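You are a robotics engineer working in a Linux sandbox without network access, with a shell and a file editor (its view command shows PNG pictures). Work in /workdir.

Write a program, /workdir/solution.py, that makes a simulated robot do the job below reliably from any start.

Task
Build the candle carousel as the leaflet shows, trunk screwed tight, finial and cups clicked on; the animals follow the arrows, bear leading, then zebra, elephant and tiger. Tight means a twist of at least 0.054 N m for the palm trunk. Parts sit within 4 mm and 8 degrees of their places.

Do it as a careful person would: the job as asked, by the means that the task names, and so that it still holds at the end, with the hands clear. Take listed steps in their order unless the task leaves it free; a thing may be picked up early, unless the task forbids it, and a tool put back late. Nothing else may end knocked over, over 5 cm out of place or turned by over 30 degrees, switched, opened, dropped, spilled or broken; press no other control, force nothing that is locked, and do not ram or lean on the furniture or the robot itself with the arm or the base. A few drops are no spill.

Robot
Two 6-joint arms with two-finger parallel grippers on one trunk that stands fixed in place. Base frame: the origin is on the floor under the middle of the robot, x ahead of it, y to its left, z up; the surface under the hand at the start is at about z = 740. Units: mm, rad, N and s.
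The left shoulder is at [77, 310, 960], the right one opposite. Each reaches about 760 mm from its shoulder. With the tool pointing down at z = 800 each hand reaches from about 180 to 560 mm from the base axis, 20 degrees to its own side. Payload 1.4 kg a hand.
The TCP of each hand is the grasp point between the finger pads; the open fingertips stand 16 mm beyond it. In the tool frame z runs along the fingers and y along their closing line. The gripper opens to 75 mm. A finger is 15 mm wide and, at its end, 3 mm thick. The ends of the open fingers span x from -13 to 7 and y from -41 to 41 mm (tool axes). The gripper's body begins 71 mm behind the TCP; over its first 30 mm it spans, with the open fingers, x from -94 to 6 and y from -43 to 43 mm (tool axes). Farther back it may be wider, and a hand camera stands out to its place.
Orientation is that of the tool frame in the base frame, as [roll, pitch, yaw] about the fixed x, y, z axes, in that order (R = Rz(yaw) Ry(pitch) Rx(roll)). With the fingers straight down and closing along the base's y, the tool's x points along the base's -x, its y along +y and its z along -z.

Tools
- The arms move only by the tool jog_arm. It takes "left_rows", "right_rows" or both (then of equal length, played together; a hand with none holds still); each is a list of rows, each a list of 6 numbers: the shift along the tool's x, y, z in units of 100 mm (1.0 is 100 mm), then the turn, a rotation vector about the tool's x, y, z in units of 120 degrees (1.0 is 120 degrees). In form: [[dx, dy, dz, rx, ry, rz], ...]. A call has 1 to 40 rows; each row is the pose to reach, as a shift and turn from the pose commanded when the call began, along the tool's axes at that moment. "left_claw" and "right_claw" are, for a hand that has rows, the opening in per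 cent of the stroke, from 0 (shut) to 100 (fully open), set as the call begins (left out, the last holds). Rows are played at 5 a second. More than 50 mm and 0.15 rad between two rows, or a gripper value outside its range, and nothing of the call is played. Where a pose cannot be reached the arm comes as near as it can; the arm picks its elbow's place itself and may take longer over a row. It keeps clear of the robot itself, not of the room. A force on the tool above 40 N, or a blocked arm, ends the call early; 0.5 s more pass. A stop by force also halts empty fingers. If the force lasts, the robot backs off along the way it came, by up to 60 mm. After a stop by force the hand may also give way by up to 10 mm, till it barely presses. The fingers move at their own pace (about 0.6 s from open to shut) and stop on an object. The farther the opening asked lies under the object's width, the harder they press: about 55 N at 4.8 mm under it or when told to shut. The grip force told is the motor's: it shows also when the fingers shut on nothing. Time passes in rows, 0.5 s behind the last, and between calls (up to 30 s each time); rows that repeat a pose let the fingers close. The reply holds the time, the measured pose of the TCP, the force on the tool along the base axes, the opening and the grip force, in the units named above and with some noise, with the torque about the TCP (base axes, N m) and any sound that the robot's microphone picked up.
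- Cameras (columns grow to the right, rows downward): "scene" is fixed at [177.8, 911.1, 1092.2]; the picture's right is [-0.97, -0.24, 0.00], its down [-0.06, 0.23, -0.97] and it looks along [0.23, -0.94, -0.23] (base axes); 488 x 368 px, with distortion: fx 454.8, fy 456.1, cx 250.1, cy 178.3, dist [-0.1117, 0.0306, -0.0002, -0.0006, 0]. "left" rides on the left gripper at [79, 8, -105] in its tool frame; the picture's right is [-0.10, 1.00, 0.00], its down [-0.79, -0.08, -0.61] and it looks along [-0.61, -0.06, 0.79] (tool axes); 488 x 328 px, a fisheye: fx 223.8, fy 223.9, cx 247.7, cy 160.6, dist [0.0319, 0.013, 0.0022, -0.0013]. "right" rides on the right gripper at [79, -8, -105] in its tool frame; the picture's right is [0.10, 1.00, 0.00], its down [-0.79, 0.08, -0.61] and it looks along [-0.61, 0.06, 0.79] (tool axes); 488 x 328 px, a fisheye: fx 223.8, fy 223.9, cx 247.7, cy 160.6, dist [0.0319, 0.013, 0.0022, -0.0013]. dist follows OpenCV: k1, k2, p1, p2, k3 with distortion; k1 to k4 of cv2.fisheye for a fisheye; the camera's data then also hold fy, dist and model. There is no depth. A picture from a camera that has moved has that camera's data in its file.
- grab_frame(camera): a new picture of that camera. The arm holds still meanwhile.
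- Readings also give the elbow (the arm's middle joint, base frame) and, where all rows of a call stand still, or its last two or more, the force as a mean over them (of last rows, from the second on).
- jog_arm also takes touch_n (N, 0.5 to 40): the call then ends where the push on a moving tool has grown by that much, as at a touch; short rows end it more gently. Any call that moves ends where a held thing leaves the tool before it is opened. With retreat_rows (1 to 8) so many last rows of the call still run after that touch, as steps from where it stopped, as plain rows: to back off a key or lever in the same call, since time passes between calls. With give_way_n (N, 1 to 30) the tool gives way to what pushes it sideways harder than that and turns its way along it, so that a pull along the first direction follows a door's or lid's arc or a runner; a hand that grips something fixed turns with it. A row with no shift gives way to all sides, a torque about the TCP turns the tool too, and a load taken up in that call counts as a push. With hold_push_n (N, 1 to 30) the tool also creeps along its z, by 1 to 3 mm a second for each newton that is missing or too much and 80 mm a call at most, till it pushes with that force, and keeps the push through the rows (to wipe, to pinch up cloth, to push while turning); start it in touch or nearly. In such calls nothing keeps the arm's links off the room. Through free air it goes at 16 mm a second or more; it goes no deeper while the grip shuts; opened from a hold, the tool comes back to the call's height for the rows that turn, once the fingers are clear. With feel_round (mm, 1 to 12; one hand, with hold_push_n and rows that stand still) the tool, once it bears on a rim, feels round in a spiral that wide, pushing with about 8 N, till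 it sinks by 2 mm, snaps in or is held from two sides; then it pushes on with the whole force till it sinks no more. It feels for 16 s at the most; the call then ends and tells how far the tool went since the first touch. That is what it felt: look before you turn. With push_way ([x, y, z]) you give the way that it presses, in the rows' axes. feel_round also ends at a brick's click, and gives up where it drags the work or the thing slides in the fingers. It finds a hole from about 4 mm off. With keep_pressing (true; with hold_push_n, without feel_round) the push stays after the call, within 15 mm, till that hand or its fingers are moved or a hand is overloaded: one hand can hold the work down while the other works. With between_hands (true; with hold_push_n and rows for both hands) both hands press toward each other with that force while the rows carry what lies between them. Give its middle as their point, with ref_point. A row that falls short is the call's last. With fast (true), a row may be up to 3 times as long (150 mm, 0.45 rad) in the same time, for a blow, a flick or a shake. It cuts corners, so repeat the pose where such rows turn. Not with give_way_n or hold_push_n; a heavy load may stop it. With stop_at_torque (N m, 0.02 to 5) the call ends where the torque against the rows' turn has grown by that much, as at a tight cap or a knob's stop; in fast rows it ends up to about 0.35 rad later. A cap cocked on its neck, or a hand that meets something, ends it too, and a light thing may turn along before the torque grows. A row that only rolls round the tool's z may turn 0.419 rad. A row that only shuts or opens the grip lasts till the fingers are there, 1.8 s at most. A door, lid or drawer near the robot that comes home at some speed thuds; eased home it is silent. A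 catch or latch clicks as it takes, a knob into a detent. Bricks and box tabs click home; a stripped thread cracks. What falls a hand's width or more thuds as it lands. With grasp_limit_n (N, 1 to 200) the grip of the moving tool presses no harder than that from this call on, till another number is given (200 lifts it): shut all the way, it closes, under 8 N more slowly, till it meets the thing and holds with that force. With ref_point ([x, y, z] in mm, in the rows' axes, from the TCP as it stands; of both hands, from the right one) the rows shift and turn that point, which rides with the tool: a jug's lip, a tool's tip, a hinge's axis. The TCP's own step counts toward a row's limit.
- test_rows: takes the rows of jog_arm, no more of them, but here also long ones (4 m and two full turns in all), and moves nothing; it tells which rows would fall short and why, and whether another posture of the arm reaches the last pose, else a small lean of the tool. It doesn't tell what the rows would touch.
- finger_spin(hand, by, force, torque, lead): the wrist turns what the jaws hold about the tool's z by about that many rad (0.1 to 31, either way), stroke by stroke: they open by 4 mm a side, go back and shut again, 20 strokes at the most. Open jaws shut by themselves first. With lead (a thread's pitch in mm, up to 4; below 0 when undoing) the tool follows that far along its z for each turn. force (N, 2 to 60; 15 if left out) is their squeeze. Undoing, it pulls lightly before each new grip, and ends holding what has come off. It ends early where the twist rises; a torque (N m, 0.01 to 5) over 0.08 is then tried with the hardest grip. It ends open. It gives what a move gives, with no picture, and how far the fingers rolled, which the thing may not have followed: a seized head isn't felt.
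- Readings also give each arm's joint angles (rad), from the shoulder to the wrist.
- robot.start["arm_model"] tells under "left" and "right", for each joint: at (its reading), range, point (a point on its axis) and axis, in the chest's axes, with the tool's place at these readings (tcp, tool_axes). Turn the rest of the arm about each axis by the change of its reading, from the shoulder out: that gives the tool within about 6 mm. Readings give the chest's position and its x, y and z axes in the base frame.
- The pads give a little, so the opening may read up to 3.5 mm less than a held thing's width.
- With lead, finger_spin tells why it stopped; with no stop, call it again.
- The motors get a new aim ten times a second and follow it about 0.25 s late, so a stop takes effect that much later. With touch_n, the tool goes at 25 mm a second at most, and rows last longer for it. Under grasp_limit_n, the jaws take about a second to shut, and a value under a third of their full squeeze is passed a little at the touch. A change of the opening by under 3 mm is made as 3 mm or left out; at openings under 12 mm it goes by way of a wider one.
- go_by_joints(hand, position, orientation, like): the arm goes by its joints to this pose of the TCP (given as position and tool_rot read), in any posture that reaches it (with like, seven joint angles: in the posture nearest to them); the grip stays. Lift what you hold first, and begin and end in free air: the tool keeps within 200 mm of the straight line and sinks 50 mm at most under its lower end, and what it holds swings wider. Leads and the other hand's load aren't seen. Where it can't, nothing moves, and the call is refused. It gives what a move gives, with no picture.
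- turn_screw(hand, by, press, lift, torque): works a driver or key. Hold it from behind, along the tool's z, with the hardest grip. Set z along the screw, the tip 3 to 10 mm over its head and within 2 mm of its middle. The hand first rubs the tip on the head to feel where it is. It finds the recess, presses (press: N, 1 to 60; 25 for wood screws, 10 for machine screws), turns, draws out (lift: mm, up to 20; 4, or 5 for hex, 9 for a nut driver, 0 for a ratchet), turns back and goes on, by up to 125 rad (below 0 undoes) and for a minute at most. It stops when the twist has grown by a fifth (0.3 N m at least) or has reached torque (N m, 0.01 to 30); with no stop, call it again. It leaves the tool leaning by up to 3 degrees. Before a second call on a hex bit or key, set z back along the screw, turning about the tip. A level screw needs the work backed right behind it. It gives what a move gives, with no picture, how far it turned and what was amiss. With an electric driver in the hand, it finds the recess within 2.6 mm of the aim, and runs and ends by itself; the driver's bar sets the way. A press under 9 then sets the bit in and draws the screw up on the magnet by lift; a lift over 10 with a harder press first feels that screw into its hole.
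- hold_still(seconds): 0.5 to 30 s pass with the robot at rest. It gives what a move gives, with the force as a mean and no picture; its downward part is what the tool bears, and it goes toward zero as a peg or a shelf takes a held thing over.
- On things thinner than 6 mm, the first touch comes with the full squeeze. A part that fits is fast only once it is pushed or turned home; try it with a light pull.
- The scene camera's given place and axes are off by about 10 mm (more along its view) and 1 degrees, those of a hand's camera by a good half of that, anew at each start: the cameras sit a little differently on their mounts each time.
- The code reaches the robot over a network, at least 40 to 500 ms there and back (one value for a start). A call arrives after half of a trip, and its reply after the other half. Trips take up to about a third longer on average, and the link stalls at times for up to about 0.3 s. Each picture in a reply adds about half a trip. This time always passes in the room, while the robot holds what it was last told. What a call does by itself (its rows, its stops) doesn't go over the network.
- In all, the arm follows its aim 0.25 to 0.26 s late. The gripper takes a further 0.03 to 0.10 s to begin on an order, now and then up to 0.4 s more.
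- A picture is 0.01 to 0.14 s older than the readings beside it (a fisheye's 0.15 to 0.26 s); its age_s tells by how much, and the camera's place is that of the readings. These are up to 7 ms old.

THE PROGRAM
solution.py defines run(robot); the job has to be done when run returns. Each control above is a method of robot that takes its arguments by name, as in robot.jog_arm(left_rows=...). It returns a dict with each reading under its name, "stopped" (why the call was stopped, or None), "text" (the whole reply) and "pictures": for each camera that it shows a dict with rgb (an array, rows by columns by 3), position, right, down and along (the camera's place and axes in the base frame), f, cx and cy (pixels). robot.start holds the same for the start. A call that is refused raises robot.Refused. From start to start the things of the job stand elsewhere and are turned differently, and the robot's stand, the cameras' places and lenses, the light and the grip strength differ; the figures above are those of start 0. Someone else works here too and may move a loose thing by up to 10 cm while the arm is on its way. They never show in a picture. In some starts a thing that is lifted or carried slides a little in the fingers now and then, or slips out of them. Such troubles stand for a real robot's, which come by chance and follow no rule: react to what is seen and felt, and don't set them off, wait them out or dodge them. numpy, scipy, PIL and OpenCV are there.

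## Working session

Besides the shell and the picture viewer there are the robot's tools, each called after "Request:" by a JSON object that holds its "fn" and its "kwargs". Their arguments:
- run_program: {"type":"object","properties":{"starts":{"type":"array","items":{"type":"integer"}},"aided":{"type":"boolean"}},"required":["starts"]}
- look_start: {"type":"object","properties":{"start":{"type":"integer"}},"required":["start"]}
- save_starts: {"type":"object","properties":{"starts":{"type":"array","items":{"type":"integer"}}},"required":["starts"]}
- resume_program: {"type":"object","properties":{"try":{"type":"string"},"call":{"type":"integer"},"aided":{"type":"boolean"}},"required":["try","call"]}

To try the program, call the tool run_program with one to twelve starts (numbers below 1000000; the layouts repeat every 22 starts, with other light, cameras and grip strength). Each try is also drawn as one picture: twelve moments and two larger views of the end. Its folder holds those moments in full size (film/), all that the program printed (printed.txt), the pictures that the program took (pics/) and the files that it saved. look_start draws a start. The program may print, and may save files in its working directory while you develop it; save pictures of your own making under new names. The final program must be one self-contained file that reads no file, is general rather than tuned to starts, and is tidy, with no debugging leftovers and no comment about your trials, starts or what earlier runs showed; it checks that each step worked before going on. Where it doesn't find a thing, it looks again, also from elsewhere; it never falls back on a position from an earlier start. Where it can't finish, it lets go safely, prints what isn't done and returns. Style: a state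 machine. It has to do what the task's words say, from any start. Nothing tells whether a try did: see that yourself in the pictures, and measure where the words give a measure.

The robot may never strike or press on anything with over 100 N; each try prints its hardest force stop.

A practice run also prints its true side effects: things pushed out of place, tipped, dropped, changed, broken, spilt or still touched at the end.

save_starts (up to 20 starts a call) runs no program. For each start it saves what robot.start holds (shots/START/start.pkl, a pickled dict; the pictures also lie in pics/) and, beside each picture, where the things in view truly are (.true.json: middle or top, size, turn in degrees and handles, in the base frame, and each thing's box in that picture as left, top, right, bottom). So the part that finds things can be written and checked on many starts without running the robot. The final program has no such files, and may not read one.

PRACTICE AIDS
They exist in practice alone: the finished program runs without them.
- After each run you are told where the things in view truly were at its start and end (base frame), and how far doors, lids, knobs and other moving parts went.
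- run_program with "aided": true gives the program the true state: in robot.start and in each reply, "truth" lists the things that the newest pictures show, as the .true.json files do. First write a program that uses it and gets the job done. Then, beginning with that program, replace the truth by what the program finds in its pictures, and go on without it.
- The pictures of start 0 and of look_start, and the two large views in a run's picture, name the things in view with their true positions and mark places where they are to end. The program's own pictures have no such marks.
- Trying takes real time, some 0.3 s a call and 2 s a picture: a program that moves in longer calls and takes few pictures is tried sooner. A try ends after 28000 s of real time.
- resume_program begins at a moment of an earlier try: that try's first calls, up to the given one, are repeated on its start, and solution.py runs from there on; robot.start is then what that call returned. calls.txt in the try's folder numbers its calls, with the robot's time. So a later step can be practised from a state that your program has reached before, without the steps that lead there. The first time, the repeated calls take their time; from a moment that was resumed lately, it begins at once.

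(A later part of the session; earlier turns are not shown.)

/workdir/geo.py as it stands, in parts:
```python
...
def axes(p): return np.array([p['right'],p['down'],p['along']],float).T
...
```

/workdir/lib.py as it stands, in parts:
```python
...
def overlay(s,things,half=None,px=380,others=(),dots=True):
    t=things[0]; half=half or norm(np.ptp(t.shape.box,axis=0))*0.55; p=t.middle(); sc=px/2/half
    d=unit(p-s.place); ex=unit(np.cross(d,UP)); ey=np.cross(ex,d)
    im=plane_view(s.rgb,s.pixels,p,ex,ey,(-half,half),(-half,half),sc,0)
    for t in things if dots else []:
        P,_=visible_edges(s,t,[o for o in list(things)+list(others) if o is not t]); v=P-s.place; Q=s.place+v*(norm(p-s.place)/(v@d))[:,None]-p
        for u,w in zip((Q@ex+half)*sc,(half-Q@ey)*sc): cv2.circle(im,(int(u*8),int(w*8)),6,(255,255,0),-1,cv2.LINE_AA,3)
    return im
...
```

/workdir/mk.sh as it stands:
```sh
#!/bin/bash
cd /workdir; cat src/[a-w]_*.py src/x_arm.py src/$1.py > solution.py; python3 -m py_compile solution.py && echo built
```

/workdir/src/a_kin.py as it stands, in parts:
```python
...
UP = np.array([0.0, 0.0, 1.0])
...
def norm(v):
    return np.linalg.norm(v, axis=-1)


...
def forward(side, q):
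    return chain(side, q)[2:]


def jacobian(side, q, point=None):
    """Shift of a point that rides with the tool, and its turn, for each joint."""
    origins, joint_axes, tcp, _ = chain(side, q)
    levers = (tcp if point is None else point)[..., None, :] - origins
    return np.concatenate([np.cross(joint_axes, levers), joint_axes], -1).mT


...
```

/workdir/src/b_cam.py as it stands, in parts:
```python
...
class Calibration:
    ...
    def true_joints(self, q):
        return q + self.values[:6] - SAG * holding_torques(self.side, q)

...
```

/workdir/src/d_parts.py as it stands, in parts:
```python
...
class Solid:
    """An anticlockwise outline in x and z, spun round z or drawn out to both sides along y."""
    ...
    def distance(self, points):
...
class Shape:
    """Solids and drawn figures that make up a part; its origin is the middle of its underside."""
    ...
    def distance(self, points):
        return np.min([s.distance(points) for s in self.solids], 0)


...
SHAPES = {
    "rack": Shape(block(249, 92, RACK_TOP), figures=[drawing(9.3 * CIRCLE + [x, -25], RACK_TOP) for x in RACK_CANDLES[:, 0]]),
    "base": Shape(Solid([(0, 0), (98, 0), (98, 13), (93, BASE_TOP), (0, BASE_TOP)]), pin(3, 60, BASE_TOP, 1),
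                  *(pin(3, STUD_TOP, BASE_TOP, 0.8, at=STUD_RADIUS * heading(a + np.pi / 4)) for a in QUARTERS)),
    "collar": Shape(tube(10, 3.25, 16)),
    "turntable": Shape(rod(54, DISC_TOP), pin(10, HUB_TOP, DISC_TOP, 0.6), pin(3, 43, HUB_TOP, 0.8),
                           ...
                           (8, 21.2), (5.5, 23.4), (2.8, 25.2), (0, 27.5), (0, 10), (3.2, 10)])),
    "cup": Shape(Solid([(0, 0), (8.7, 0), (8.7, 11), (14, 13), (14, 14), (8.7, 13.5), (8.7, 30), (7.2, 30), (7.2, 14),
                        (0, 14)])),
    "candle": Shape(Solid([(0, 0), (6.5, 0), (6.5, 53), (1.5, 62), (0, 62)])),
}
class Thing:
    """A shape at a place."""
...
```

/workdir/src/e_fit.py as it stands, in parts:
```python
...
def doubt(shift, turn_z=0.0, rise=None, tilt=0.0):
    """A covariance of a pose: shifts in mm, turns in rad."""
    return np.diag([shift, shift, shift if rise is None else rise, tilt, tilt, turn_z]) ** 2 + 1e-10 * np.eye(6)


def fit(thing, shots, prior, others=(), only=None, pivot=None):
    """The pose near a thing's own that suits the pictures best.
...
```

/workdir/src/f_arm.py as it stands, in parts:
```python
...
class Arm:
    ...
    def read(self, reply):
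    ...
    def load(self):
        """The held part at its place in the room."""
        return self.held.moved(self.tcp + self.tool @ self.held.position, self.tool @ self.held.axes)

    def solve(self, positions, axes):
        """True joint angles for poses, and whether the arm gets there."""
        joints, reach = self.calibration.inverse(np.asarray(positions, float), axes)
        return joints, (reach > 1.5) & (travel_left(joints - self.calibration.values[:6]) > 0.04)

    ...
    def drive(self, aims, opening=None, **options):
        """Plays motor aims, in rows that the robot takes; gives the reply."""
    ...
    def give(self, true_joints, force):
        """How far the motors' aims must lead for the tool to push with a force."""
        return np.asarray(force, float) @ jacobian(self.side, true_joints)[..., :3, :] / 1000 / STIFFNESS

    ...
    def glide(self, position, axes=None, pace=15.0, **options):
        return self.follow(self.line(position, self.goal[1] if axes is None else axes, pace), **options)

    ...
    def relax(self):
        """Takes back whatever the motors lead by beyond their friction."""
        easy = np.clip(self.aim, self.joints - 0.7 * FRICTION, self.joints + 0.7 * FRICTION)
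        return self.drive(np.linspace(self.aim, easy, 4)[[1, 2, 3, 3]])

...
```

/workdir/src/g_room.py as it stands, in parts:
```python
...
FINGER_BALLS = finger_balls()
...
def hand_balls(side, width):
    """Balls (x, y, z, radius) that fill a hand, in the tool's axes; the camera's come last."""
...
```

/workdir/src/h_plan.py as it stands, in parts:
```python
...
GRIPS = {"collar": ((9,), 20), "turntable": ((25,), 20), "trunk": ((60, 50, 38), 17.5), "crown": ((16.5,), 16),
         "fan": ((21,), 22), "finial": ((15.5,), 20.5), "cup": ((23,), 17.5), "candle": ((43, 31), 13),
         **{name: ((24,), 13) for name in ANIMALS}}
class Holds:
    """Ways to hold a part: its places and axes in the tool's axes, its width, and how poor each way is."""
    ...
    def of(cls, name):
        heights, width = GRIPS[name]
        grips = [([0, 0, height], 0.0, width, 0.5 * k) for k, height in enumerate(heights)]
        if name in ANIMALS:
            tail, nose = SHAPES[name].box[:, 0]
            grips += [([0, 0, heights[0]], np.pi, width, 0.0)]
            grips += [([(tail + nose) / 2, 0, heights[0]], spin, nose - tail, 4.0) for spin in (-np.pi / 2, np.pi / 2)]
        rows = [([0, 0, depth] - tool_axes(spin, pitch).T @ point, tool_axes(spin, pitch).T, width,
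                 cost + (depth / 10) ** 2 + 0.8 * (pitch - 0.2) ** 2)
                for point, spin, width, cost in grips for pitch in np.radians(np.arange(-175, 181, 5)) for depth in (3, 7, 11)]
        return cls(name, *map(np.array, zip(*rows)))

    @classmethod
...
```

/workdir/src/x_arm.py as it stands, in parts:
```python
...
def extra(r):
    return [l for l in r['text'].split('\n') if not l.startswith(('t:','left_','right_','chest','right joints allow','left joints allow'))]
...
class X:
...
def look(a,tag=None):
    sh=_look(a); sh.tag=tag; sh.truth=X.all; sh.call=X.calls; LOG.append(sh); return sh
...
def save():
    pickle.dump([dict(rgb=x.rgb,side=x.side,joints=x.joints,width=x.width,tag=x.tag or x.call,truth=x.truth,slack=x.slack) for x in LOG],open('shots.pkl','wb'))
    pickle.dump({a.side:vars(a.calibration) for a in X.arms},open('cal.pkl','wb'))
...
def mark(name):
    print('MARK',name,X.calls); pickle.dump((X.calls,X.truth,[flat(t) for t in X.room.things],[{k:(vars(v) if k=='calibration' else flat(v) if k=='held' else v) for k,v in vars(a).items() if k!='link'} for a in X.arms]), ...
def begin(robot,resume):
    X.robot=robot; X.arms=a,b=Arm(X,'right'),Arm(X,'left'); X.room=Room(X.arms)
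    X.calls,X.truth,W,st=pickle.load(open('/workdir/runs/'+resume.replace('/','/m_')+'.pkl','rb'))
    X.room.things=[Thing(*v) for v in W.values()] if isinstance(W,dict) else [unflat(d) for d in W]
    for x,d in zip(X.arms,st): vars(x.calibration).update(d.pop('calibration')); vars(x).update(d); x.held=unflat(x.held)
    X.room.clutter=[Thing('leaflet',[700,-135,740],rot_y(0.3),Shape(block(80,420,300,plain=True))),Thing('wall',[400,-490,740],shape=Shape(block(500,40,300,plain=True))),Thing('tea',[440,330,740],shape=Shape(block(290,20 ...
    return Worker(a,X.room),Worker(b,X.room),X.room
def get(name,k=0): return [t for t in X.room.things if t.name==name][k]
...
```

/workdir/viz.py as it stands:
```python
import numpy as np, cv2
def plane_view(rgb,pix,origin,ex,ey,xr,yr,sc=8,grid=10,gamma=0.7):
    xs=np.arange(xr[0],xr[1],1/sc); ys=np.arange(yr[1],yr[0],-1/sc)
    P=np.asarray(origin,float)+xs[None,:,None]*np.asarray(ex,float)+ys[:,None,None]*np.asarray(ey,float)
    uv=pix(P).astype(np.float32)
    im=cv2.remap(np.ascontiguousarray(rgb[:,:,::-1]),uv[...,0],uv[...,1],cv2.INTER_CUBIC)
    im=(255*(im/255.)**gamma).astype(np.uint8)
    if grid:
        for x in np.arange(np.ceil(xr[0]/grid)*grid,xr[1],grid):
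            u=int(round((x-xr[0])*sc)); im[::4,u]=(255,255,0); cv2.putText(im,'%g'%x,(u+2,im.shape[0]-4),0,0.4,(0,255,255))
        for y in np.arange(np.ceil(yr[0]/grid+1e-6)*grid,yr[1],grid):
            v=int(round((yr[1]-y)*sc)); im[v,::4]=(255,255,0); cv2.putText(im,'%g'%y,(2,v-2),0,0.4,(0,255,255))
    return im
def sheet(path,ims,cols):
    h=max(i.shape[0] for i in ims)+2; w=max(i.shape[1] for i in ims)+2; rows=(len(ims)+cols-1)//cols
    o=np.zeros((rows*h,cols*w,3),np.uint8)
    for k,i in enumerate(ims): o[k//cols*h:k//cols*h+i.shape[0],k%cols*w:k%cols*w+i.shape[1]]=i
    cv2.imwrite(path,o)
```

Request:
{"fn": "resume_program", "kwargs": {"try": "014_start32", "call": 60, "aided": true}}

```text
start 32: the program crashed; ended at 97 s after 15 calls; force stops 0; side effects: none; picture: runs/031_start32/film.png
truly, at the start (base frame, mm): carousel base middle [433.0, -115.0, 770.0], turned -90.0 degrees; brass collar middle [355.0, -245.0, 748.0], turned 118.0 degrees; carousel turntable middle [556.0, -384.0, 761.0], turned 95.0 degrees; wooden tiger middle [368.0, 178.0, 758.0], turned 9.0 degrees; wooden elephant middle [629.0, 182.0, 760.0], turned 52.0 degrees; wooden zebra middle [260.0, -157.0, 763.0], turned 68.0 degrees; wooden bear middle [292.0, -47.0, 758.0], turned -60.0 degrees; palm crown middle [284.0, -294.0, 751.0], turned 97.0 degrees; carousel fan middle [407.0, -352.0, 754.0], turned 95.0 degrees; thin red candle middle [318.0, 106.0, 779.0], turned 84.0 degrees; thin red candle middle [368.0, 101.0, 779.0], turned 84.0 degrees; thin red candle middle [417.0, 96.0, 779.0], turned 84.0 degrees; thin red candle middle [467.0, 91.0, 779.0], turned 84.0 degrees; palm trunk middle [517.0, 36.0, 813.0], turned 84.0 degrees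; brass finial middle [492.0, 175.0, 750.0], turned 9.0 degrees; candle cup middle [603.0, 104.0, 755.0], turned -146.0 degrees
truly, at the end (base frame, mm): carousel base middle [433.0, -115.0, 770.0], turned -90.0 degrees; brass collar middle [355.0, -245.0, 748.0], turned 118.0 degrees; carousel turntable middle [556.0, -384.0, 761.0], turned 95.0 degrees; wooden tiger middle [368.0, 178.0, 758.0], turned 9.0 degrees; wooden elephant middle [629.0, 182.0, 760.0], turned 52.0 degrees; wooden zebra middle [260.0, -157.0, 763.0], turned 68.0 degrees; wooden bear middle [292.0, -47.0, 758.0], turned -60.0 degrees; palm crown middle [284.0, -294.0, 751.0], turned 97.0 degrees; carousel fan middle [407.0, -352.0, 754.0], turned 95.0 degrees; thin red candle middle [318.0, 106.0, 779.0], turned 84.0 degrees; thin red candle middle [368.0, 101.0, 779.0], turned 84.0 degrees; thin red candle middle [417.0, 96.0, 779.0], turned 84.0 degrees; thin red candle middle [467.0, 91.0, 779.0], turned 84.0 degrees; palm trunk middle [517.0, 36.0, 813.0], turned 84.0 degrees; brass finial middle [492.0, 175.0, 750.0], turned 9.0 degrees; candle cup middle [604.0, 105.0, 755.0], turned -145.0 degrees
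[('base', array([ 432. , -114.9,  739.8])), ('collar', array([ 352.8, -245.8,  739.9])), ('turntable', array([ 553.9, -384.3,  741.1])), ('tiger', array([365.2, 178.6, 740. ])), ('elephant', array([627.6, 182. , 740. ])), ('zebra', array([ 256.5, -159.5,  740.3])), ('bear', array([289.3, -45. , 739.9])), ('crown', array([ 281.9, -294.9,  740. ])), ('fan', array([ 405.6, -352.9,  740. ])), ('candle', array([315.6, 107.2, 747.5])), ('candle', array([365.6, 102.1, 747.4])), ('candle', array([415.3,  97.2, 747.4])), ('candle', array([465. ,  92.3, 747.5])), ('trunk', array([516.5,  36.7, 748.1])), ('finial', array([492., 175., 737.])), ('cup', array([603.1, 105.1, 739.7])), ('cup', array([602.7, -56.1, 739.6])), ('rack', array([415.9,  71.4, 739.5]))]
plan cup 1.8 left 0/45 [16.3  0.  19.3] seat 1.1s
  70 refit cup [602.6 105.6 739.4] moved [-0.5  0.5 -0.3] 0.70
  74 picked cup [ 0.5  0.5 -0.5] 26.20 [-0.2 -0.5  0. ]
Traceback (most recent call last):
  File "solution.py", line 1350, in run
    w,seat=transfer(ws,room,get('cup',0),seats,np.array([[300,-60],[330,-270],[450,-300],[492,175.]])); a=w.arm; mark('held')
           ~~~~~~~~^^^^^^^^^^^^^^^^^^^^^^^^^^^^^^^^^^^^^^^^^^^^^^^^^^^^^^^^^^^^^^^^^^^^^^^^^^^^^^^^^^^
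  File "solution.py", line 1340, in transfer
    w.pick(part,held)
    ~~~~~~^^^^^^^^^^^
  File "solution.py", line 1235, in pick
    raise Lost(f"the fingers missed the {part.name}")
<run_path>.Lost: the fingers missed the cup
```

```bash
cd /workdir; cat > g9.py <<'EOF'
from prof import *
S,c=load('031_start32'); print(len(S),[s.tag for s in S])
t=Thing('cup',[602.6,105.6,739.4])
S2,c2=load('029_start32'); print([(s.tag) for s in S2])
t2=Thing('cup',[602.3,-55.2,739.7])
ims=[overlay(s,[t],half=22,px=400,dots=False) for s in S[:3]]+[overlay(s,[t2],half=22,px=400,dots=False) for s in S2[:3]]
sheet('v/a.png',ims,3)
EOF
python3 g9.py; ls runs/029_start32/pics
```

```text
3 [66, 68, 70]
[620, 622, 624, 630, 632, 634, 636, 642, 654]
688_right.json
688_right.png
691_left.json
691_left.png
693_left.json
693_left.png
695_left.json
695_left.png
701_left.json
701_left.png
704_left.json
704_left.png
706_left.json
706_left.png
708_left.json
708_left.png
714_left.json
714_left.png
726_left.json
726_left.png
```

View /workdir/v/a.png

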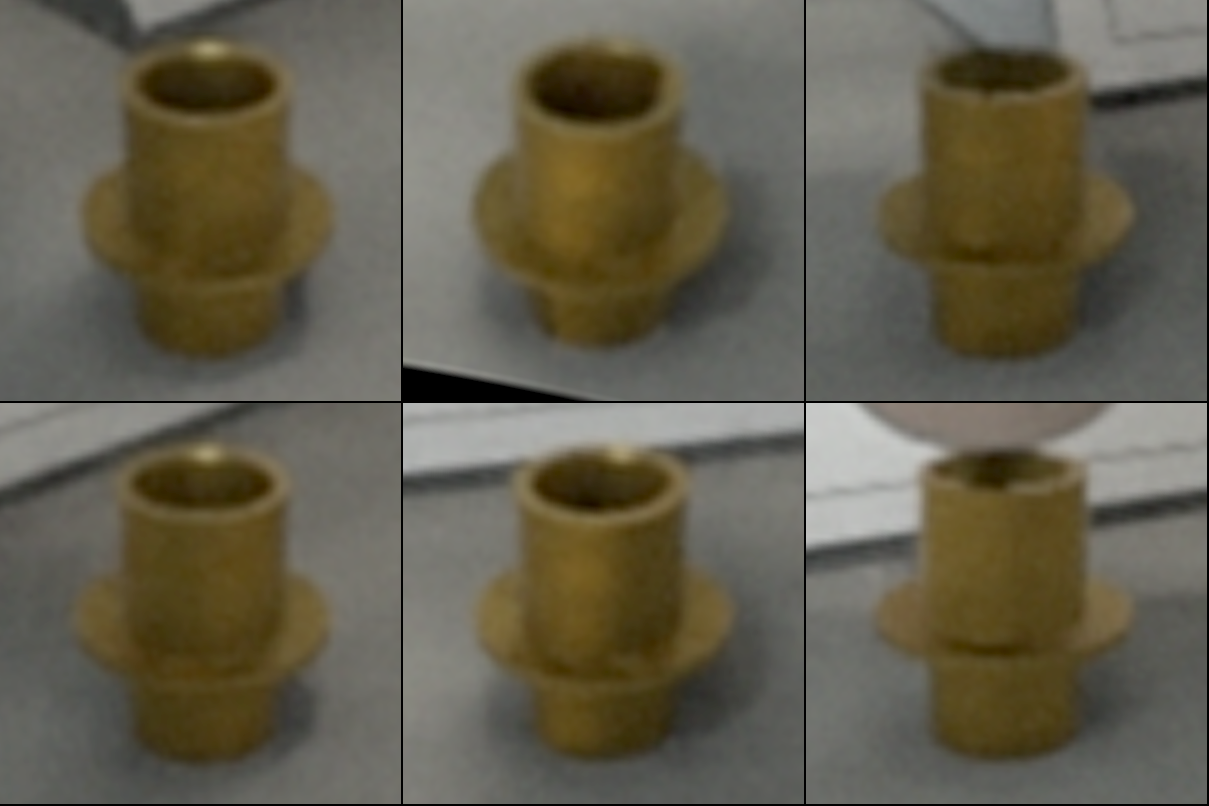

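```bash
cd /workdir; cat > g10.py <<'EOF'
from prof import *
from scipy.optimize import minimize
S,c=load('031_start32'); S2,c2=load('029_start32')
print([t for t in S[0].truth if 'cup' in t['name']])
sets=[(S[:3],Thing('cup',[602.6,105.6,739.4])),(S2[:3],Thing('cup',[602.3,-55.2,739.7]))]
def mk(p):
    rf,r,ri,h,zd,rd,zu,zl=p
    return Shape(Solid([(0,0),(rf,0),(rf,zl),(rd,zd-0.8),(rd,zd),(r,zu),(r,h),(ri,h),(ri,14),(0,14)]))
p=np.array([8.5,8.7,7.2,30,14,14,12.5,11])
def score(p,refit=False):
    sh=mk(p); tot=0; n=0
    for k,(SS,t) in enumerate(sets):
        t=Thing('cup',t.position,shape=sh)
        f=fit(t,SS,doubt(0.5,0,0.3)); tot+=f.match
        if refit: print(f.position,f.match)
    return tot/2
print(score(p,True))
for it in range(2):
  for k in range(8):
    ds=np.array([-0.9,-0.6,-0.3,0,0.3,0.6,0.9])*(2 if k>=6 else 1); sc=[score(p+d*np.eye(8)[k]) for d in ds]; p[k]+=ds[np.argmax(sc)]; print(k,np.round(sc,3),p)
print(score(p,True))
ims=[]
for SS,t in sets:
    f=fit(Thing('cup',t.position,shape=mk(p)),SS,doubt(0.5,0,0.3)); ims+=[overlay(s,[f],half=22,px=400) for s in SS]
sheet('v/a.png',ims,3)
EOF
time python3 g10.py
```

```text
[{'name': 'candle cup', 'centre': [603.0, 104.0, 755.0], 'size': [28.0, 28.0, 30.0], 'yaw': -146.0, 'tilt': 0, 'foot_top_z': [740.0, 770.0]}]
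[602.62 105.59 739.31] 0.6838805434052282
[602.26 -55.18 739.59] 0.7014542326636416
0.692667388034435
0 [0.68 0.69 0.7  0.69 0.68 0.65 0.64] [ 8.2  8.7  7.2 30.  14.  14.  12.5 11. ]
1 [0.59 0.66 0.69 0.7  0.69 0.65 0.62] [ 8.2  8.7  7.2 30.  14.  14.  12.5 11. ]
2 [0.71 0.71 0.71 0.7  0.68 0.67 0.66] [ 8.2  8.7  6.6 30.  14.  14.  12.5 11. ]
3 [0.7  0.71 0.71 0.71 0.7  0.69 0.68] [ 8.2  8.7  6.6 29.7 14.  14.  12.5 11. ]
4 [0.69 0.7  0.71 0.71 0.7  0.69 0.68] [ 8.2  8.7  6.6 29.7 13.7 14.  12.5 11. ]
5 [0.64 0.68 0.7  0.71 0.71 0.69 0.67] [ 8.2  8.7  6.6 29.7 13.7 14.  12.5 11. ]
6 [0.69 0.69 0.71 0.71 0.72 0.72 0.71] [ 8.2  8.7  6.6 29.7 13.7 14.  13.1 11. ]
7 [0.7  0.71 0.72 0.72 0.72 0.72 0.71] [ 8.2  8.7  6.6 29.7 13.7 14.  13.1 11. ]
0 [0.67 0.7  0.71 0.72 0.72 0.7  0.69] [ 8.2  8.7  6.6 29.7 13.7 14.  13.1 11. ]
1 [0.67 0.69 0.72 0.72 0.7  0.67 0.62] [ 8.2  8.7  6.6 29.7 13.7 14.  13.1 11. ]
2 [0.7  0.71 0.72 0.72 0.72 0.71 0.7 ] [ 8.2  8.7  6.6 29.7 13.7 14.  13.1 11. ]
3 [0.7  0.72 0.72 0.72 0.72 0.7  0.69] [ 8.2  8.7  6.6 29.7 13.7 14.  13.1 11. ]
4 [0.69 0.7  0.71 0.72 0.72 0.72 0.7 ] [ 8.2  8.7  6.6 29.7 13.7 14.  13.1 11. ]
5 [0.65 0.69 0.71 0.72 0.72 0.7  0.67] [ 8.2  8.7  6.6 29.7 13.7 14.  13.1 11. ]
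6 [0.69 0.71 0.71 0.72 0.72 0.71 0.69] [ 8.2  8.7  6.6 29.7 13.7 14.  13.1 11. ]
7 [0.7  0.71 0.72 0.72 0.72 0.72 0.71] [ 8.2  8.7  6.6 29.7 13.7 14.  13.1 11. ]
[602.52 105.65 739.4 ] 0.7187911665525991
[602.18 -55.13 739.73] 0.7290937799877929
0.723942473270196
real	0m23.629s
user	0m40.291s
sys	0m1.849s
```

View /workdir/v/a.png

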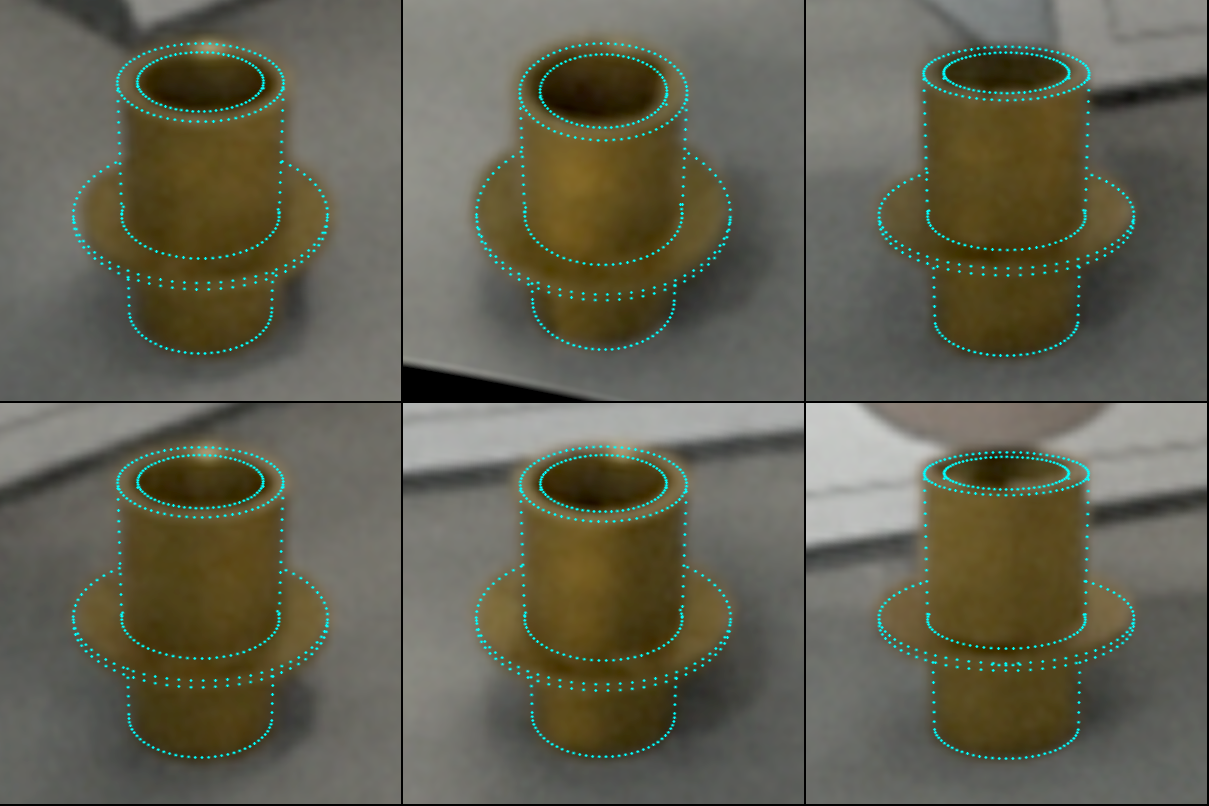

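```bash
cd /workdir; python3 - <<'EOF'
import re
p='src/d_parts.py'; s=open(p).read()
a=s.index('    "cup": Shape('); b=s.index('    "candle": Shape(')
s=s[:a]+'''    "cup": Shape(Solid([(3.2, 0), (8.2, 0), (8.2, 11), (14, 13.5), (8.7, 12.8), (8.7, 30), (6.9, 30), (6.9, 14), (0, 14),
                        (0, 10), (3.2, 10)])),
'''+s[b:]
open(p,'w').write(s)
p='src/h_plan.py'; s=open(p).read()
s=s.replace('''        return cls(name, *map(np.array, zip(*rows)))
''','''        positions, axes, widths, costs = map(np.array, zip(*rows))
        fingers = np.array([hand_balls("right", width + 5)[:2 * len(FINGER_BALLS), :3] for width in widths])
        gaps = SHAPES[name].distance(((fingers - positions[:, None]) @ axes).reshape(-1, 3)).reshape(len(rows), -1)
        free = gaps.min(1) > 3.0
        return cls(name, positions[free], axes[free], widths[free], costs[free])
''')
s=s.replace('"cup": ((23,), 17.5)','"cup": ((23, 26), 17.5)')
open(p,'w').write(s)
EOF
cat > g11.py <<'EOF'
from lib import *
for n in GRIPS:
    H=Holds.of(n); pit=np.degrees(np.arctan2(-H.axes[:,0,2],-H.axes[:,2,2])).round()
    print(n,len(H.costs))
    if n in('cup','finial','fan','crown','turntable'):
        pt=-np.matvec(H.axes.mT,H.positions)
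        for p in sorted(set(pit)):
            if -60<=p<=95 and p%10==0: print('   ',p,H.costs[pit==p].round(1))
EOF
python3 g11.py
```

```text
collar 216
turntable 70
    -50.0 [1.4 2.1]
    -40.0 [0.7 1.1 1.9]
    -30.0 [0.9 1.6]
    -20.0 [0.7 1.5]
    -10.0 [0.6 1.3]
    -0.0 [0.5 1.2]
    10.0 [0.5 1.2]
    20.0 [0.5 1.2]
    30.0 [0.6 1.3]
    40.0 [0.7 1.4]
    50.0 [0.9 1.6]
    60.0 [0.7 1.1 1.8]
    70.0 [0.9 1.3 2. ]
    80.0 [1.2 1.6 2.4]
    90.0 [1.6 2.  2.7]
trunk 648
crown 6
    -20.0 [1.5]
    -10.0 [1.3]
    -0.0 [1.2]
fan 13
    -40.0 [1.9]
    -30.0 [1.6]
    -20.0 [1.5]
    -10.0 [1.3]
    -0.0 [1.2]
    10.0 [1.2]
finial 216
    -60.0 [1.3 1.7 2.5]
    -50.0 [1.  1.4 2.1]
    -40.0 [0.7 1.1 1.9]
    -30.0 [0.5 0.9 1.6]
    -20.0 [0.3 0.7 1.5]
    -10.0 [0.2 0.6 1.3]
    -0.0 [0.1 0.5 1.2]
    10.0 [0.1 0.5 1.2]
    20.0 [0.1 0.5 1.2]
    30.0 [0.2 0.6 1.3]
    40.0 [0.3 0.7 1.4]
    50.0 [0.5 0.9 1.6]
    60.0 [0.7 1.1 1.8]
    70.0 [0.9 1.3 2. ]
    80.0 [1.2 1.6 2.4]
    90.0 [1.6 2.  2.7]
cup 128
    -60.0 [2.5 2.2 3. ]
    -50.0 [2.1 1.9 2.6]
    -40.0 [1.9 1.6 2.4]
    -30.0 [1.6 1.4 2.1]
    -20.0 [1.5 1.2 2. ]
    -10.0 [1.3 1.1 1.8]
    -0.0 [1.2 1.  1.7]
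    10.0 [1.2 1.  1.7]
    20.0 [1.2 1.  1.7]
    30.0 [1.3 1.1 1.8]
    40.0 [1.4 1.2 1.9]
    50.0 [1.6 1.4 2.1]
    60.0 [1.8 1.6 2.3]
    70.0 [2.  1.4 1.8 2.5]
    80.0 [2.4 1.7 2.1 2.9]
    90.0 [1.6 2.  2.7 2.1 2.5 3.2]
candle 432
bear 718
zebra 718
elephant 718
tiger 718
```

```bash
cd /workdir; python3 - <<'EOF'
p='src/h_plan.py'; s=open(p).read()
s=s.replace('''hand_balls("right", width + 5)[:2 * len(FINGER_BALLS), :3]''','''hand_balls("right", width + 3)[:2 * len(FINGER_BALLS), :3]''')
s=s.replace('''((fingers - positions[:, None]) @ axes).reshape(-1, 3))''','''((fingers - positions[:, None]) @ axes - UP).reshape(-1, 3))''')
s=s.replace("free = gaps.min(1) > 3.0","free = gaps.min(1) > 1.5")
open(p,'w').write(s)
EOF
python3 g11.py | grep -A22 -E '^(cup|crown)' | head -60; ./mk.sh x_e25
```

```text
crown 13
    -40.0 [1.9]
    -30.0 [1.6]
    -20.0 [1.5]
    -10.0 [1.3]
    -0.0 [1.2]
    10.0 [1.2]
fan 14
    -40.0 [1.9]
    -30.0 [1.6]
    -20.0 [1.5]
    -10.0 [1.3]
    -0.0 [1.2]
    10.0 [1.2]
    20.0 [1.2]
finial 216
    -60.0 [1.3 1.7 2.5]
    -50.0 [1.  1.4 2.1]
    -40.0 [0.7 1.1 1.9]
    -30.0 [0.5 0.9 1.6]
    -20.0 [0.3 0.7 1.5]
    -10.0 [0.2 0.6 1.3]
    -0.0 [0.1 0.5 1.2]
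--
cup 189
    -60.0 [2.5 2.2 3. ]
    -50.0 [2.1 1.9 2.6]
    -40.0 [1.9 1.6 2.4]
    -30.0 [1.6 1.4 2.1]
    -20.0 [1.5 1.2 2. ]
    -10.0 [1.3 1.1 1.8]
    -0.0 [1.2 1.  1.7]
    10.0 [1.2 1.  1.7]
    20.0 [1.2 1.  1.7]
    30.0 [1.3 1.1 1.8]
    40.0 [1.4 1.2 1.9]
    50.0 [1.6 1.4 2.1]
    60.0 [1.8 1.6 2.3]
    70.0 [2.  1.4 1.8 2.5]
    80.0 [1.2 1.6 2.4 1.7 2.1 2.9]
    90.0 [1.6 2.  2.7 2.1 2.5 3.2]
candle 432
bear 750
zebra 750
elephant 750
tiger 750
built
```

Request:
{"fn": "resume_program", "kwargs": {"try": "014_start32", "call": 60, "aided": true}}

```text
start 32: the program crashed; ended at 142 s after 56 calls; force stops 0; side effects: carousel cup0 is still touched; picture: runs/032_start32/film.png
truly, at the start (base frame, mm): carousel base middle [433.0, -115.0, 770.0], turned -90.0 degrees; brass collar middle [355.0, -245.0, 748.0], turned 118.0 degrees; carousel turntable middle [556.0, -384.0, 761.0], turned 95.0 degrees; wooden tiger middle [368.0, 178.0, 758.0], turned 9.0 degrees; wooden elephant middle [629.0, 182.0, 760.0], turned 52.0 degrees; wooden zebra middle [260.0, -157.0, 763.0], turned 68.0 degrees; wooden bear middle [292.0, -47.0, 758.0], turned -60.0 degrees; palm crown middle [284.0, -294.0, 751.0], turned 97.0 degrees; carousel fan middle [407.0, -352.0, 754.0], turned 95.0 degrees; thin red candle middle [318.0, 106.0, 779.0], turned 84.0 degrees; thin red candle middle [368.0, 101.0, 779.0], turned 84.0 degrees; thin red candle middle [417.0, 96.0, 779.0], turned 84.0 degrees; thin red candle middle [467.0, 91.0, 779.0], turned 84.0 degrees; palm trunk middle [517.0, 36.0, 813.0], turned 84.0 degrees; brass finial middle [492.0, 175.0, 750.0], turned 9.0 degrees; candle cup middle [603.0, 104.0, 755.0], turned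 -146.0 degrees
truly, at the end (base frame, mm): carousel base middle [433.0, -115.0, 770.0], turned -90.0 degrees; brass collar middle [355.0, -245.0, 748.0], turned 118.0 degrees; carousel turntable middle [556.0, -384.0, 761.0], turned 95.0 degrees; wooden tiger middle [368.0, 178.0, 758.0], turned 9.0 degrees; wooden elephant middle [629.0, 182.0, 760.0], turned 52.0 degrees; wooden zebra middle [260.0, -157.0, 763.0], turned 68.0 degrees; wooden bear middle [292.0, -47.0, 758.0], turned -60.0 degrees; palm crown middle [284.0, -294.0, 751.0], turned 97.0 degrees; carousel fan middle [407.0, -352.0, 754.0], turned 95.0 degrees; thin red candle middle [318.0, 106.0, 779.0], turned 84.0 degrees; thin red candle middle [368.0, 101.0, 779.0], turned 84.0 degrees; thin red candle middle [417.0, 96.0, 779.0], turned 84.0 degrees; thin red candle middle [467.0, 91.0, 779.0], turned 84.0 degrees; palm trunk middle [517.0, 36.0, 813.0], turned 84.0 degrees; brass finial middle [492.0, 175.0, 750.0], turned 9.0 degrees; candle cup middle [379.0, -61.0, 775.0], turned -164.0 degrees
.1, 105.1, 739.7])), ('cup', array([602.7, -56.1, 739.6])), ('rack', array([415.9,  71.4, 739.5]))]
plan cup 1.9 left 0/35 [14.9  0.  32.3] seat 1.5s
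  70 refit cup [602.7 105.6 739.5] moved [-0.4  0.5 -0.2] 0.68
  73 picked cup [-0.2  0.3 -0.1] 16.70 [-0.2 -0.6 -0. ]
  75 in hand 16.70 [-0.8  0.7  0.3] [1.1 3.  0. ] 0.78
MARK held 75
  81 refit base [ 431.9 -115.   739.8] moved [-0.2 -0.   0. ] 0.54
  81 in hand 16.70 [-0.2  0.6 -0. ] [1.3 0.8 0. ] 0.73
  87 peck [0. 0. 0.] [1.3 0.2 0.3] to [ 3.5 -3.7  0.2] [-1.3  1.7  3.1]
  89 refit base [ 431.9 -114.9  739.9] moved [0.1 0.  0.1] 0.54
  89 in hand 16.70 [-0.5  1.2 -0. ] [ 2.5  1.4 -0. ] 0.74
  95 peck [0. 0. 0.] [-1.1  1.7 -1.5] to [ 2.4 -2.8 -3.2] [-1.1  1.6  2.1]
  97 refit base [ 431.7 -115.3  739.9] moved [-0.2 -0.4  0. ] 0.54
  97 in hand 15.60 [-1.6  1.7 -0.1] [ 3.4  3.2 -0. ] 0.65
  103 peck [1.3 0.  0. ] [ 0.7 -2.3  1.5] to [ 0.8 -0.9 -2.9] [-4.8  4.5  4.9]
  105 refit base [ 431.9 -114.7  739.9] moved [0.2 0.6 0. ] 0.54
  105 in hand 15.60 [-0.5  0.8  0. ] [ 1.8  1.  -0. ] 0.62
  111 peck [-1.1  1.   0. ] [-1.5 -0.1 -0.3] to [ 2.7 -1.2 -7.3] [ 0.6 -1.1  0.4]
-49/49 [376.9 -59.5 757.9] [([378.0, -60.0, 775.0], [759.0, 790.0], -164.0, 1)]
MARK in 111
3 0.05 [-1.2  0.3 -0.8] [ 0.1 -0.1 -0.1] [ 2.1 -2.4 -0.3] base[433, -115, 770] y-90 T0 [([378.0, -60.0, 775.0], [759.0, 790.0], -164.0, 1)]
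6 0.10 [-1.3  0.3 -1.5] [ 0.4  0.1 -0.3] [ 3.  -1.8  0.3] base[433, -115, 770] y-90 T0 [([378.0, -60.0, 775.0], [759.0, 790.0], -164.0, 1)]
9 0.15 [-2.1  0.9 -2.3] [ 0.6  0.2 -0.5] [ 2.3 -2.9  2.7] base[433, -115, 770] y-90 T0 [([378.0, -60.0, 774.0], [759.0, 790.0], -164.0, 1)]
   [116 jog_arm] stopped in row 3 (left hand): the arm was blocked; the commanded pose is now the measured one [] None
Traceback (most recent call last):
  File "solution.py", line 1360, in run
    r=a.drive(np.r_[np.linspace(a.aim,base+fix+g,3)[1:],[base+fix+g]]); print(F,'%.2f'%abs(g).max(),a.tcp-p,np.degrees(turn_between(axes,a.tool)),a.force,trs('base'),cups())
  File "solution.py", line 822, in drive
    raise Trouble(f"the {self.side} arm stopped: {reply['stopped'] or 'out of reach'}")
<run_path>.Trouble: the left arm stopped: stopped in row 3 (left hand): the arm was blocked; the commanded pose is now the measured one
```

```bash
cd /workdir; cat > g12.py <<'EOF'
from prof import *
S,c=load('032_start32'); print(len(S),[s.tag for s in S])
ims=[]
for s in S[3:]:
    T=[t for t in s.truth if 'cup' in t['name']]
    print(s.tag,s.tcp,s.width,np.degrees(np.arctan2(-s.tool[2,0],-s.tool[2,2])).round(1),[(t['centre'],t['tilt'],t['foot_top_z'],t['size']) for t in T])
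    p=Thing('cup',s.tcp+s.tool[:,2]*11-[0,0,26])
    ims.append(overlay(s,[p],half=26,px=400,dots=False))
sheet('v/a.png',ims,4)
EOF
python3 g12.py
```

```text
10 [66, 68, 70, 75, 77, 79, 81, 89, 97, 105]
75 [593.56 108.17 795.38] 16.7 34.3 [([601.0, 105.0, 775.0], 1, [760.0, 790.0], [28.0, 28.0, 30.0])]
77 [404.05 -24.34 844.9 ] 16.7 37.3 [([411.0, -30.0, 825.0], 2, [809.0, 841.0], [28.0, 28.0, 30.0])]
79 [335.56 -81.78 845.53] 16.7 37.4 [([343.0, -88.0, 825.0], 2, [809.0, 841.0], [28.0, 28.0, 30.0])]
81 [369.73 -52.07 814.83] 16.7 37.8 [([376.0, -58.0, 795.0], 3, [779.0, 811.0], [28.0, 28.0, 30.0])]
89 [370.1  -54.26 815.66] 16.7 39.6 [([376.0, -60.0, 796.0], 1, [780.0, 811.0], [28.0, 28.0, 30.0])]
97 [370.28 -52.98 813.92] 15.6 42.3 [([376.0, -58.0, 794.0], 8, [777.0, 812.0], [28.0, 28.0, 30.0])]
105 [371.2  -53.85 814.71] 15.6 47.1 [([377.0, -60.0, 796.0], 4, [780.0, 812.0], [28.0, 28.0, 30.0])]
```

View /workdir/v/a.png

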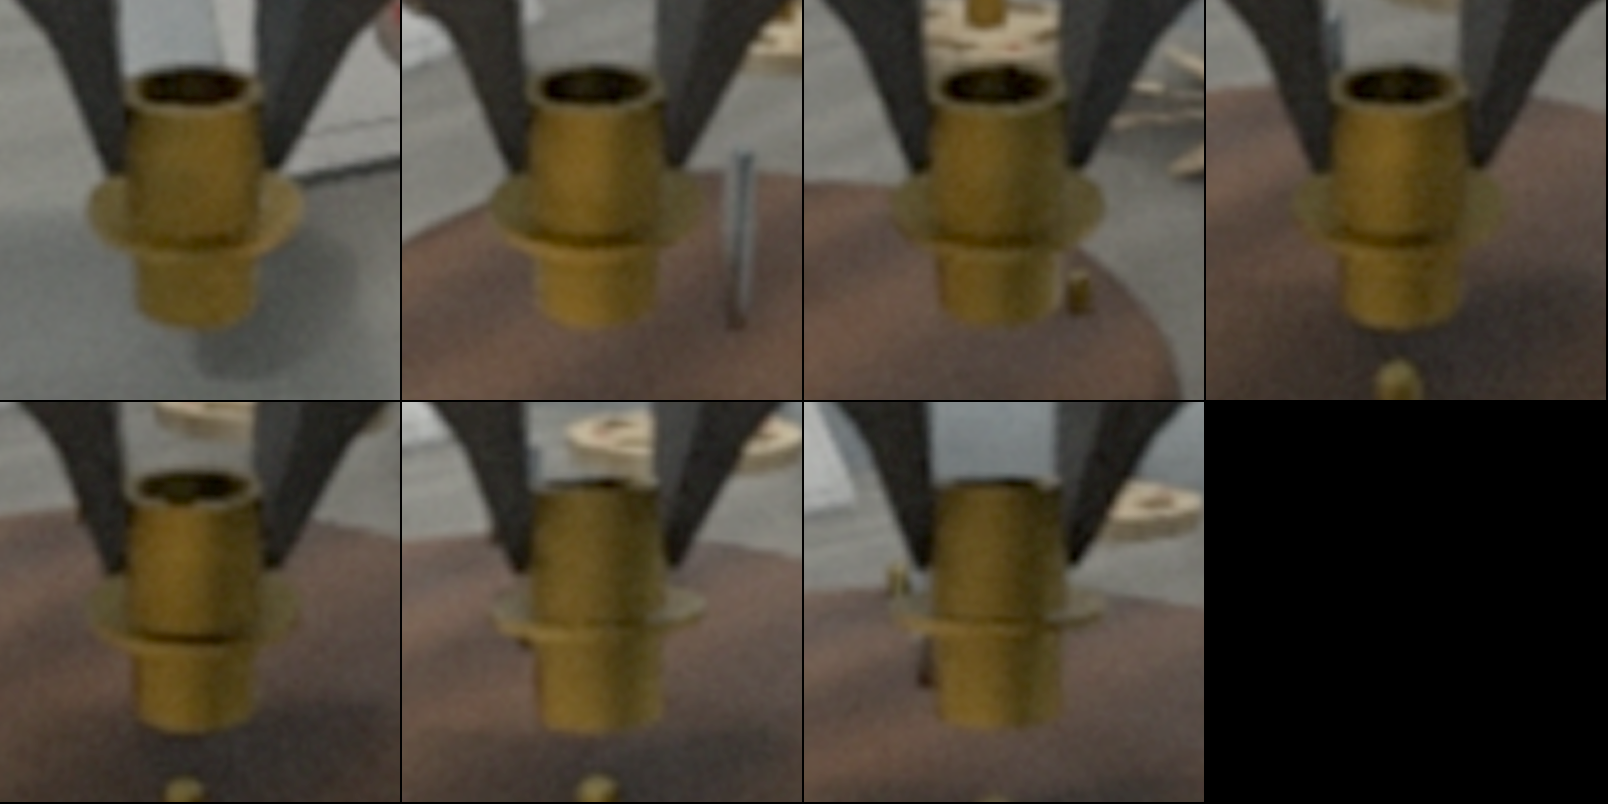

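```bash
cd /workdir; cat > src/x_e26.py <<'EOF'
def cups(): return [(t['centre'],t['foot_top_z'],t['tilt']) for t in X.all or [] if 'cup' in t['name']]
def run(robot):
    try:
        ws=begin(robot,'032_start32/in'); room=ws[2]; R,L=ws[:2]; B=get('base'); a=L.arm
        p=a.tcp.copy(); axes=a.tool
        for opt in ({},dict(give_way_n=30),dict(fast=True),dict(stop_at_torque=5)):
          print(opt); q=a.true_joints.copy(); base=a.joints.copy(); fix=np.zeros(6); r={}
          try:
            for F in (5,10,12,14,17,20,24,28):
              g=a.give(q,-F*UP)
              r=a.drive(np.r_[np.linspace(a.aim,base+fix+g,3)[1:],[base+fix+g]],**opt); print(F,((a.aim-a.joints)*1e3).round(),'%.0f'%norm(forward(a.side,a.aim)[0]-forward(a.side,a.joints)[0]),a.tcp-p,a.force,cups(),[e for e in extra(r) if 'so far' not in e])
              fix-=0.7*np.linalg.solve(jacobian(a.side,q),np.r_[(a.tcp-p)*[1,1,0],0,0,0])
              if r.get('heard'): break
          except Trouble as e: print(F,((base+fix+g-a.joints)*1e3).round(),a.tcp-p,a.force)
          if r.get('heard'): break
          a.relax(); a.glide(p,axes,learn=False)
        a.look(); print(cups()); a.relax(); mark('pressed')
    finally: save()
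EOF
./mk.sh x_e26
```

```text
built
```

Request:
{"fn": "resume_program", "kwargs": {"try": "032_start32", "call": 51, "aided": true}}

```text
start 32: the program crashed; ended at 70 s after 9 calls; force stops 0; side effects: none; picture: runs/033_start32/film.png
truly, at the start (base frame, mm): carousel base middle [433.0, -115.0, 770.0], turned -90.0 degrees; brass collar middle [355.0, -245.0, 748.0], turned 118.0 degrees; carousel turntable middle [556.0, -384.0, 761.0], turned 95.0 degrees; wooden tiger middle [368.0, 178.0, 758.0], turned 9.0 degrees; wooden elephant middle [629.0, 182.0, 760.0], turned 52.0 degrees; wooden zebra middle [260.0, -157.0, 763.0], turned 68.0 degrees; wooden bear middle [292.0, -47.0, 758.0], turned -60.0 degrees; palm crown middle [284.0, -294.0, 751.0], turned 97.0 degrees; carousel fan middle [407.0, -352.0, 754.0], turned 95.0 degrees; thin red candle middle [318.0, 106.0, 779.0], turned 84.0 degrees; thin red candle middle [368.0, 101.0, 779.0], turned 84.0 degrees; thin red candle middle [417.0, 96.0, 779.0], turned 84.0 degrees; thin red candle middle [467.0, 91.0, 779.0], turned 84.0 degrees; palm trunk middle [517.0, 36.0, 813.0], turned 84.0 degrees; brass finial middle [492.0, 175.0, 750.0], turned 9.0 degrees; candle cup middle [603.0, 104.0, 755.0], turned -146.0 degrees
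truly, at the end (base frame, mm): carousel base middle [433.0, -115.0, 770.0], turned -90.0 degrees; brass collar middle [355.0, -245.0, 748.0], turned 118.0 degrees; carousel turntable middle [556.0, -384.0, 761.0], turned 95.0 degrees; wooden tiger middle [368.0, 178.0, 758.0], turned 9.0 degrees; wooden elephant middle [629.0, 182.0, 760.0], turned 52.0 degrees; wooden zebra middle [260.0, -157.0, 763.0], turned 68.0 degrees; wooden bear middle [292.0, -47.0, 758.0], turned -60.0 degrees; palm crown middle [284.0, -294.0, 751.0], turned 97.0 degrees; carousel fan middle [407.0, -352.0, 754.0], turned 95.0 degrees; thin red candle middle [318.0, 106.0, 779.0], turned 84.0 degrees; thin red candle middle [368.0, 101.0, 779.0], turned 84.0 degrees; thin red candle middle [417.0, 96.0, 779.0], turned 84.0 degrees; thin red candle middle [467.0, 91.0, 779.0], turned 84.0 degrees; palm trunk middle [517.0, 36.0, 813.0], turned 84.0 degrees; brass finial middle [492.0, 175.0, 750.0], turned 9.0 degrees; candle cup middle [603.0, 104.0, 755.0], turned -146.0 degrees
{}
5 [-1021.   854.   102. -1418.   477.   246.] 378 [-78.5 324.4 191.8] [-2.   0.3 -0.8] [([603.0, 104.0, 755.0], [740.0, 770.0], 0)] []
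10 [-677. 1008. -579. -643.  429. -117.] 392 [-18.  154.5 168.9] [0. 0. 0.] [([603.0, 104.0, 755.0], [740.0, 770.0], 0)] []
12 [-584. 1125. -793. -469.  421. -216.] 399 [-39.2  68.8 183.6] [-2.3  1.4 -1.7] [([603.0, 104.0, 755.0], [740.0, 770.0], 0)] []
14 [-551. 1217. -989. -355.  418. -222.] 399 [-52.7  51.9 176.9] [0.2 0.5 0.1] [([603.0, 104.0, 755.0], [740.0, 770.0], 0)] []
17 [ -533.  1341. -1256.  -198.   419.  -214.] 393 [-64.4  57.9 158.9] [ 0.7 -0.1 -0.1] [([603.0, 104.0, 755.0], [740.0, 770.0], 0)] []
20 [ -513.  1505. -1610.   -17.   424.  -196.] 383 [-83.6  73.9 136.5] [ 0.7 -0.5  1.2] [([603.0, 104.0, 755.0], [740.0, 770.0], 0)] []
24 [ -493.  1769. -2111.   215.   440.  -168.] 373 [-118.8  105.1  116.3] [ 0.4 -0.3  0.3] [([603.0, 104.0, 755.0], [740.0, 770.0], 0)] []
28 [ -480.  2243. -2867.   496.   450.  -130.] 367 [-172.8  163.   109.8] [ 1.8 -1.8  0. ] [([603.0, 104.0, 755.0], [740.0, 770.0], 0)] []
   [120 jog_arm] None ['left hand out of reach, approached as far as the arm can: row 5 (row 5: joint 4 at its end (1 is at the shoulder); short by 29.0 mm and 0.052 rad)'] None
Traceback (most recent call last):
  File "solution.py", line 1362, in run
    a.relax(); a.glide(p,axes,learn=False)
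    ~~~~~~~^^
  File "solution.py", line 860, in relax
    return self.drive(np.linspace(self.aim, easy, 4)[[1, 2, 3, 3]])
           ~~~~~~~~~~^^^^^^^^^^^^^^^^^^^^^^^^^^^^^^^^^^^^^^^^^^^^^^
  File "solution.py", line 822, in drive
    raise Trouble(f"the {self.side} arm stopped: {reply['stopped'] or 'out of reach'}")
<run_path>.Trouble: the left arm stopped: out of reach
```

```bash
cd /workdir; head -5 runs/032_start32/calls.txt | cut -c1-150; tail -8 runs/032_start32/calls.txt | cut -c1-150
```

```text
1 1.2 s jog_arm
2 2.9 s jog_arm
3 3.0 s grab_frame
4 4.6 s jog_arm
5 4.7 s grab_frame
109 132.8 s jog_arm
110 133.8 s jog_arm
111 135.4 s jog_arm
112 136.4 s jog_arm
113 137.6 s jog_arm
114 138.8 s jog_arm
115 139.9 s jog_arm
116 141.6 s jog_arm
```

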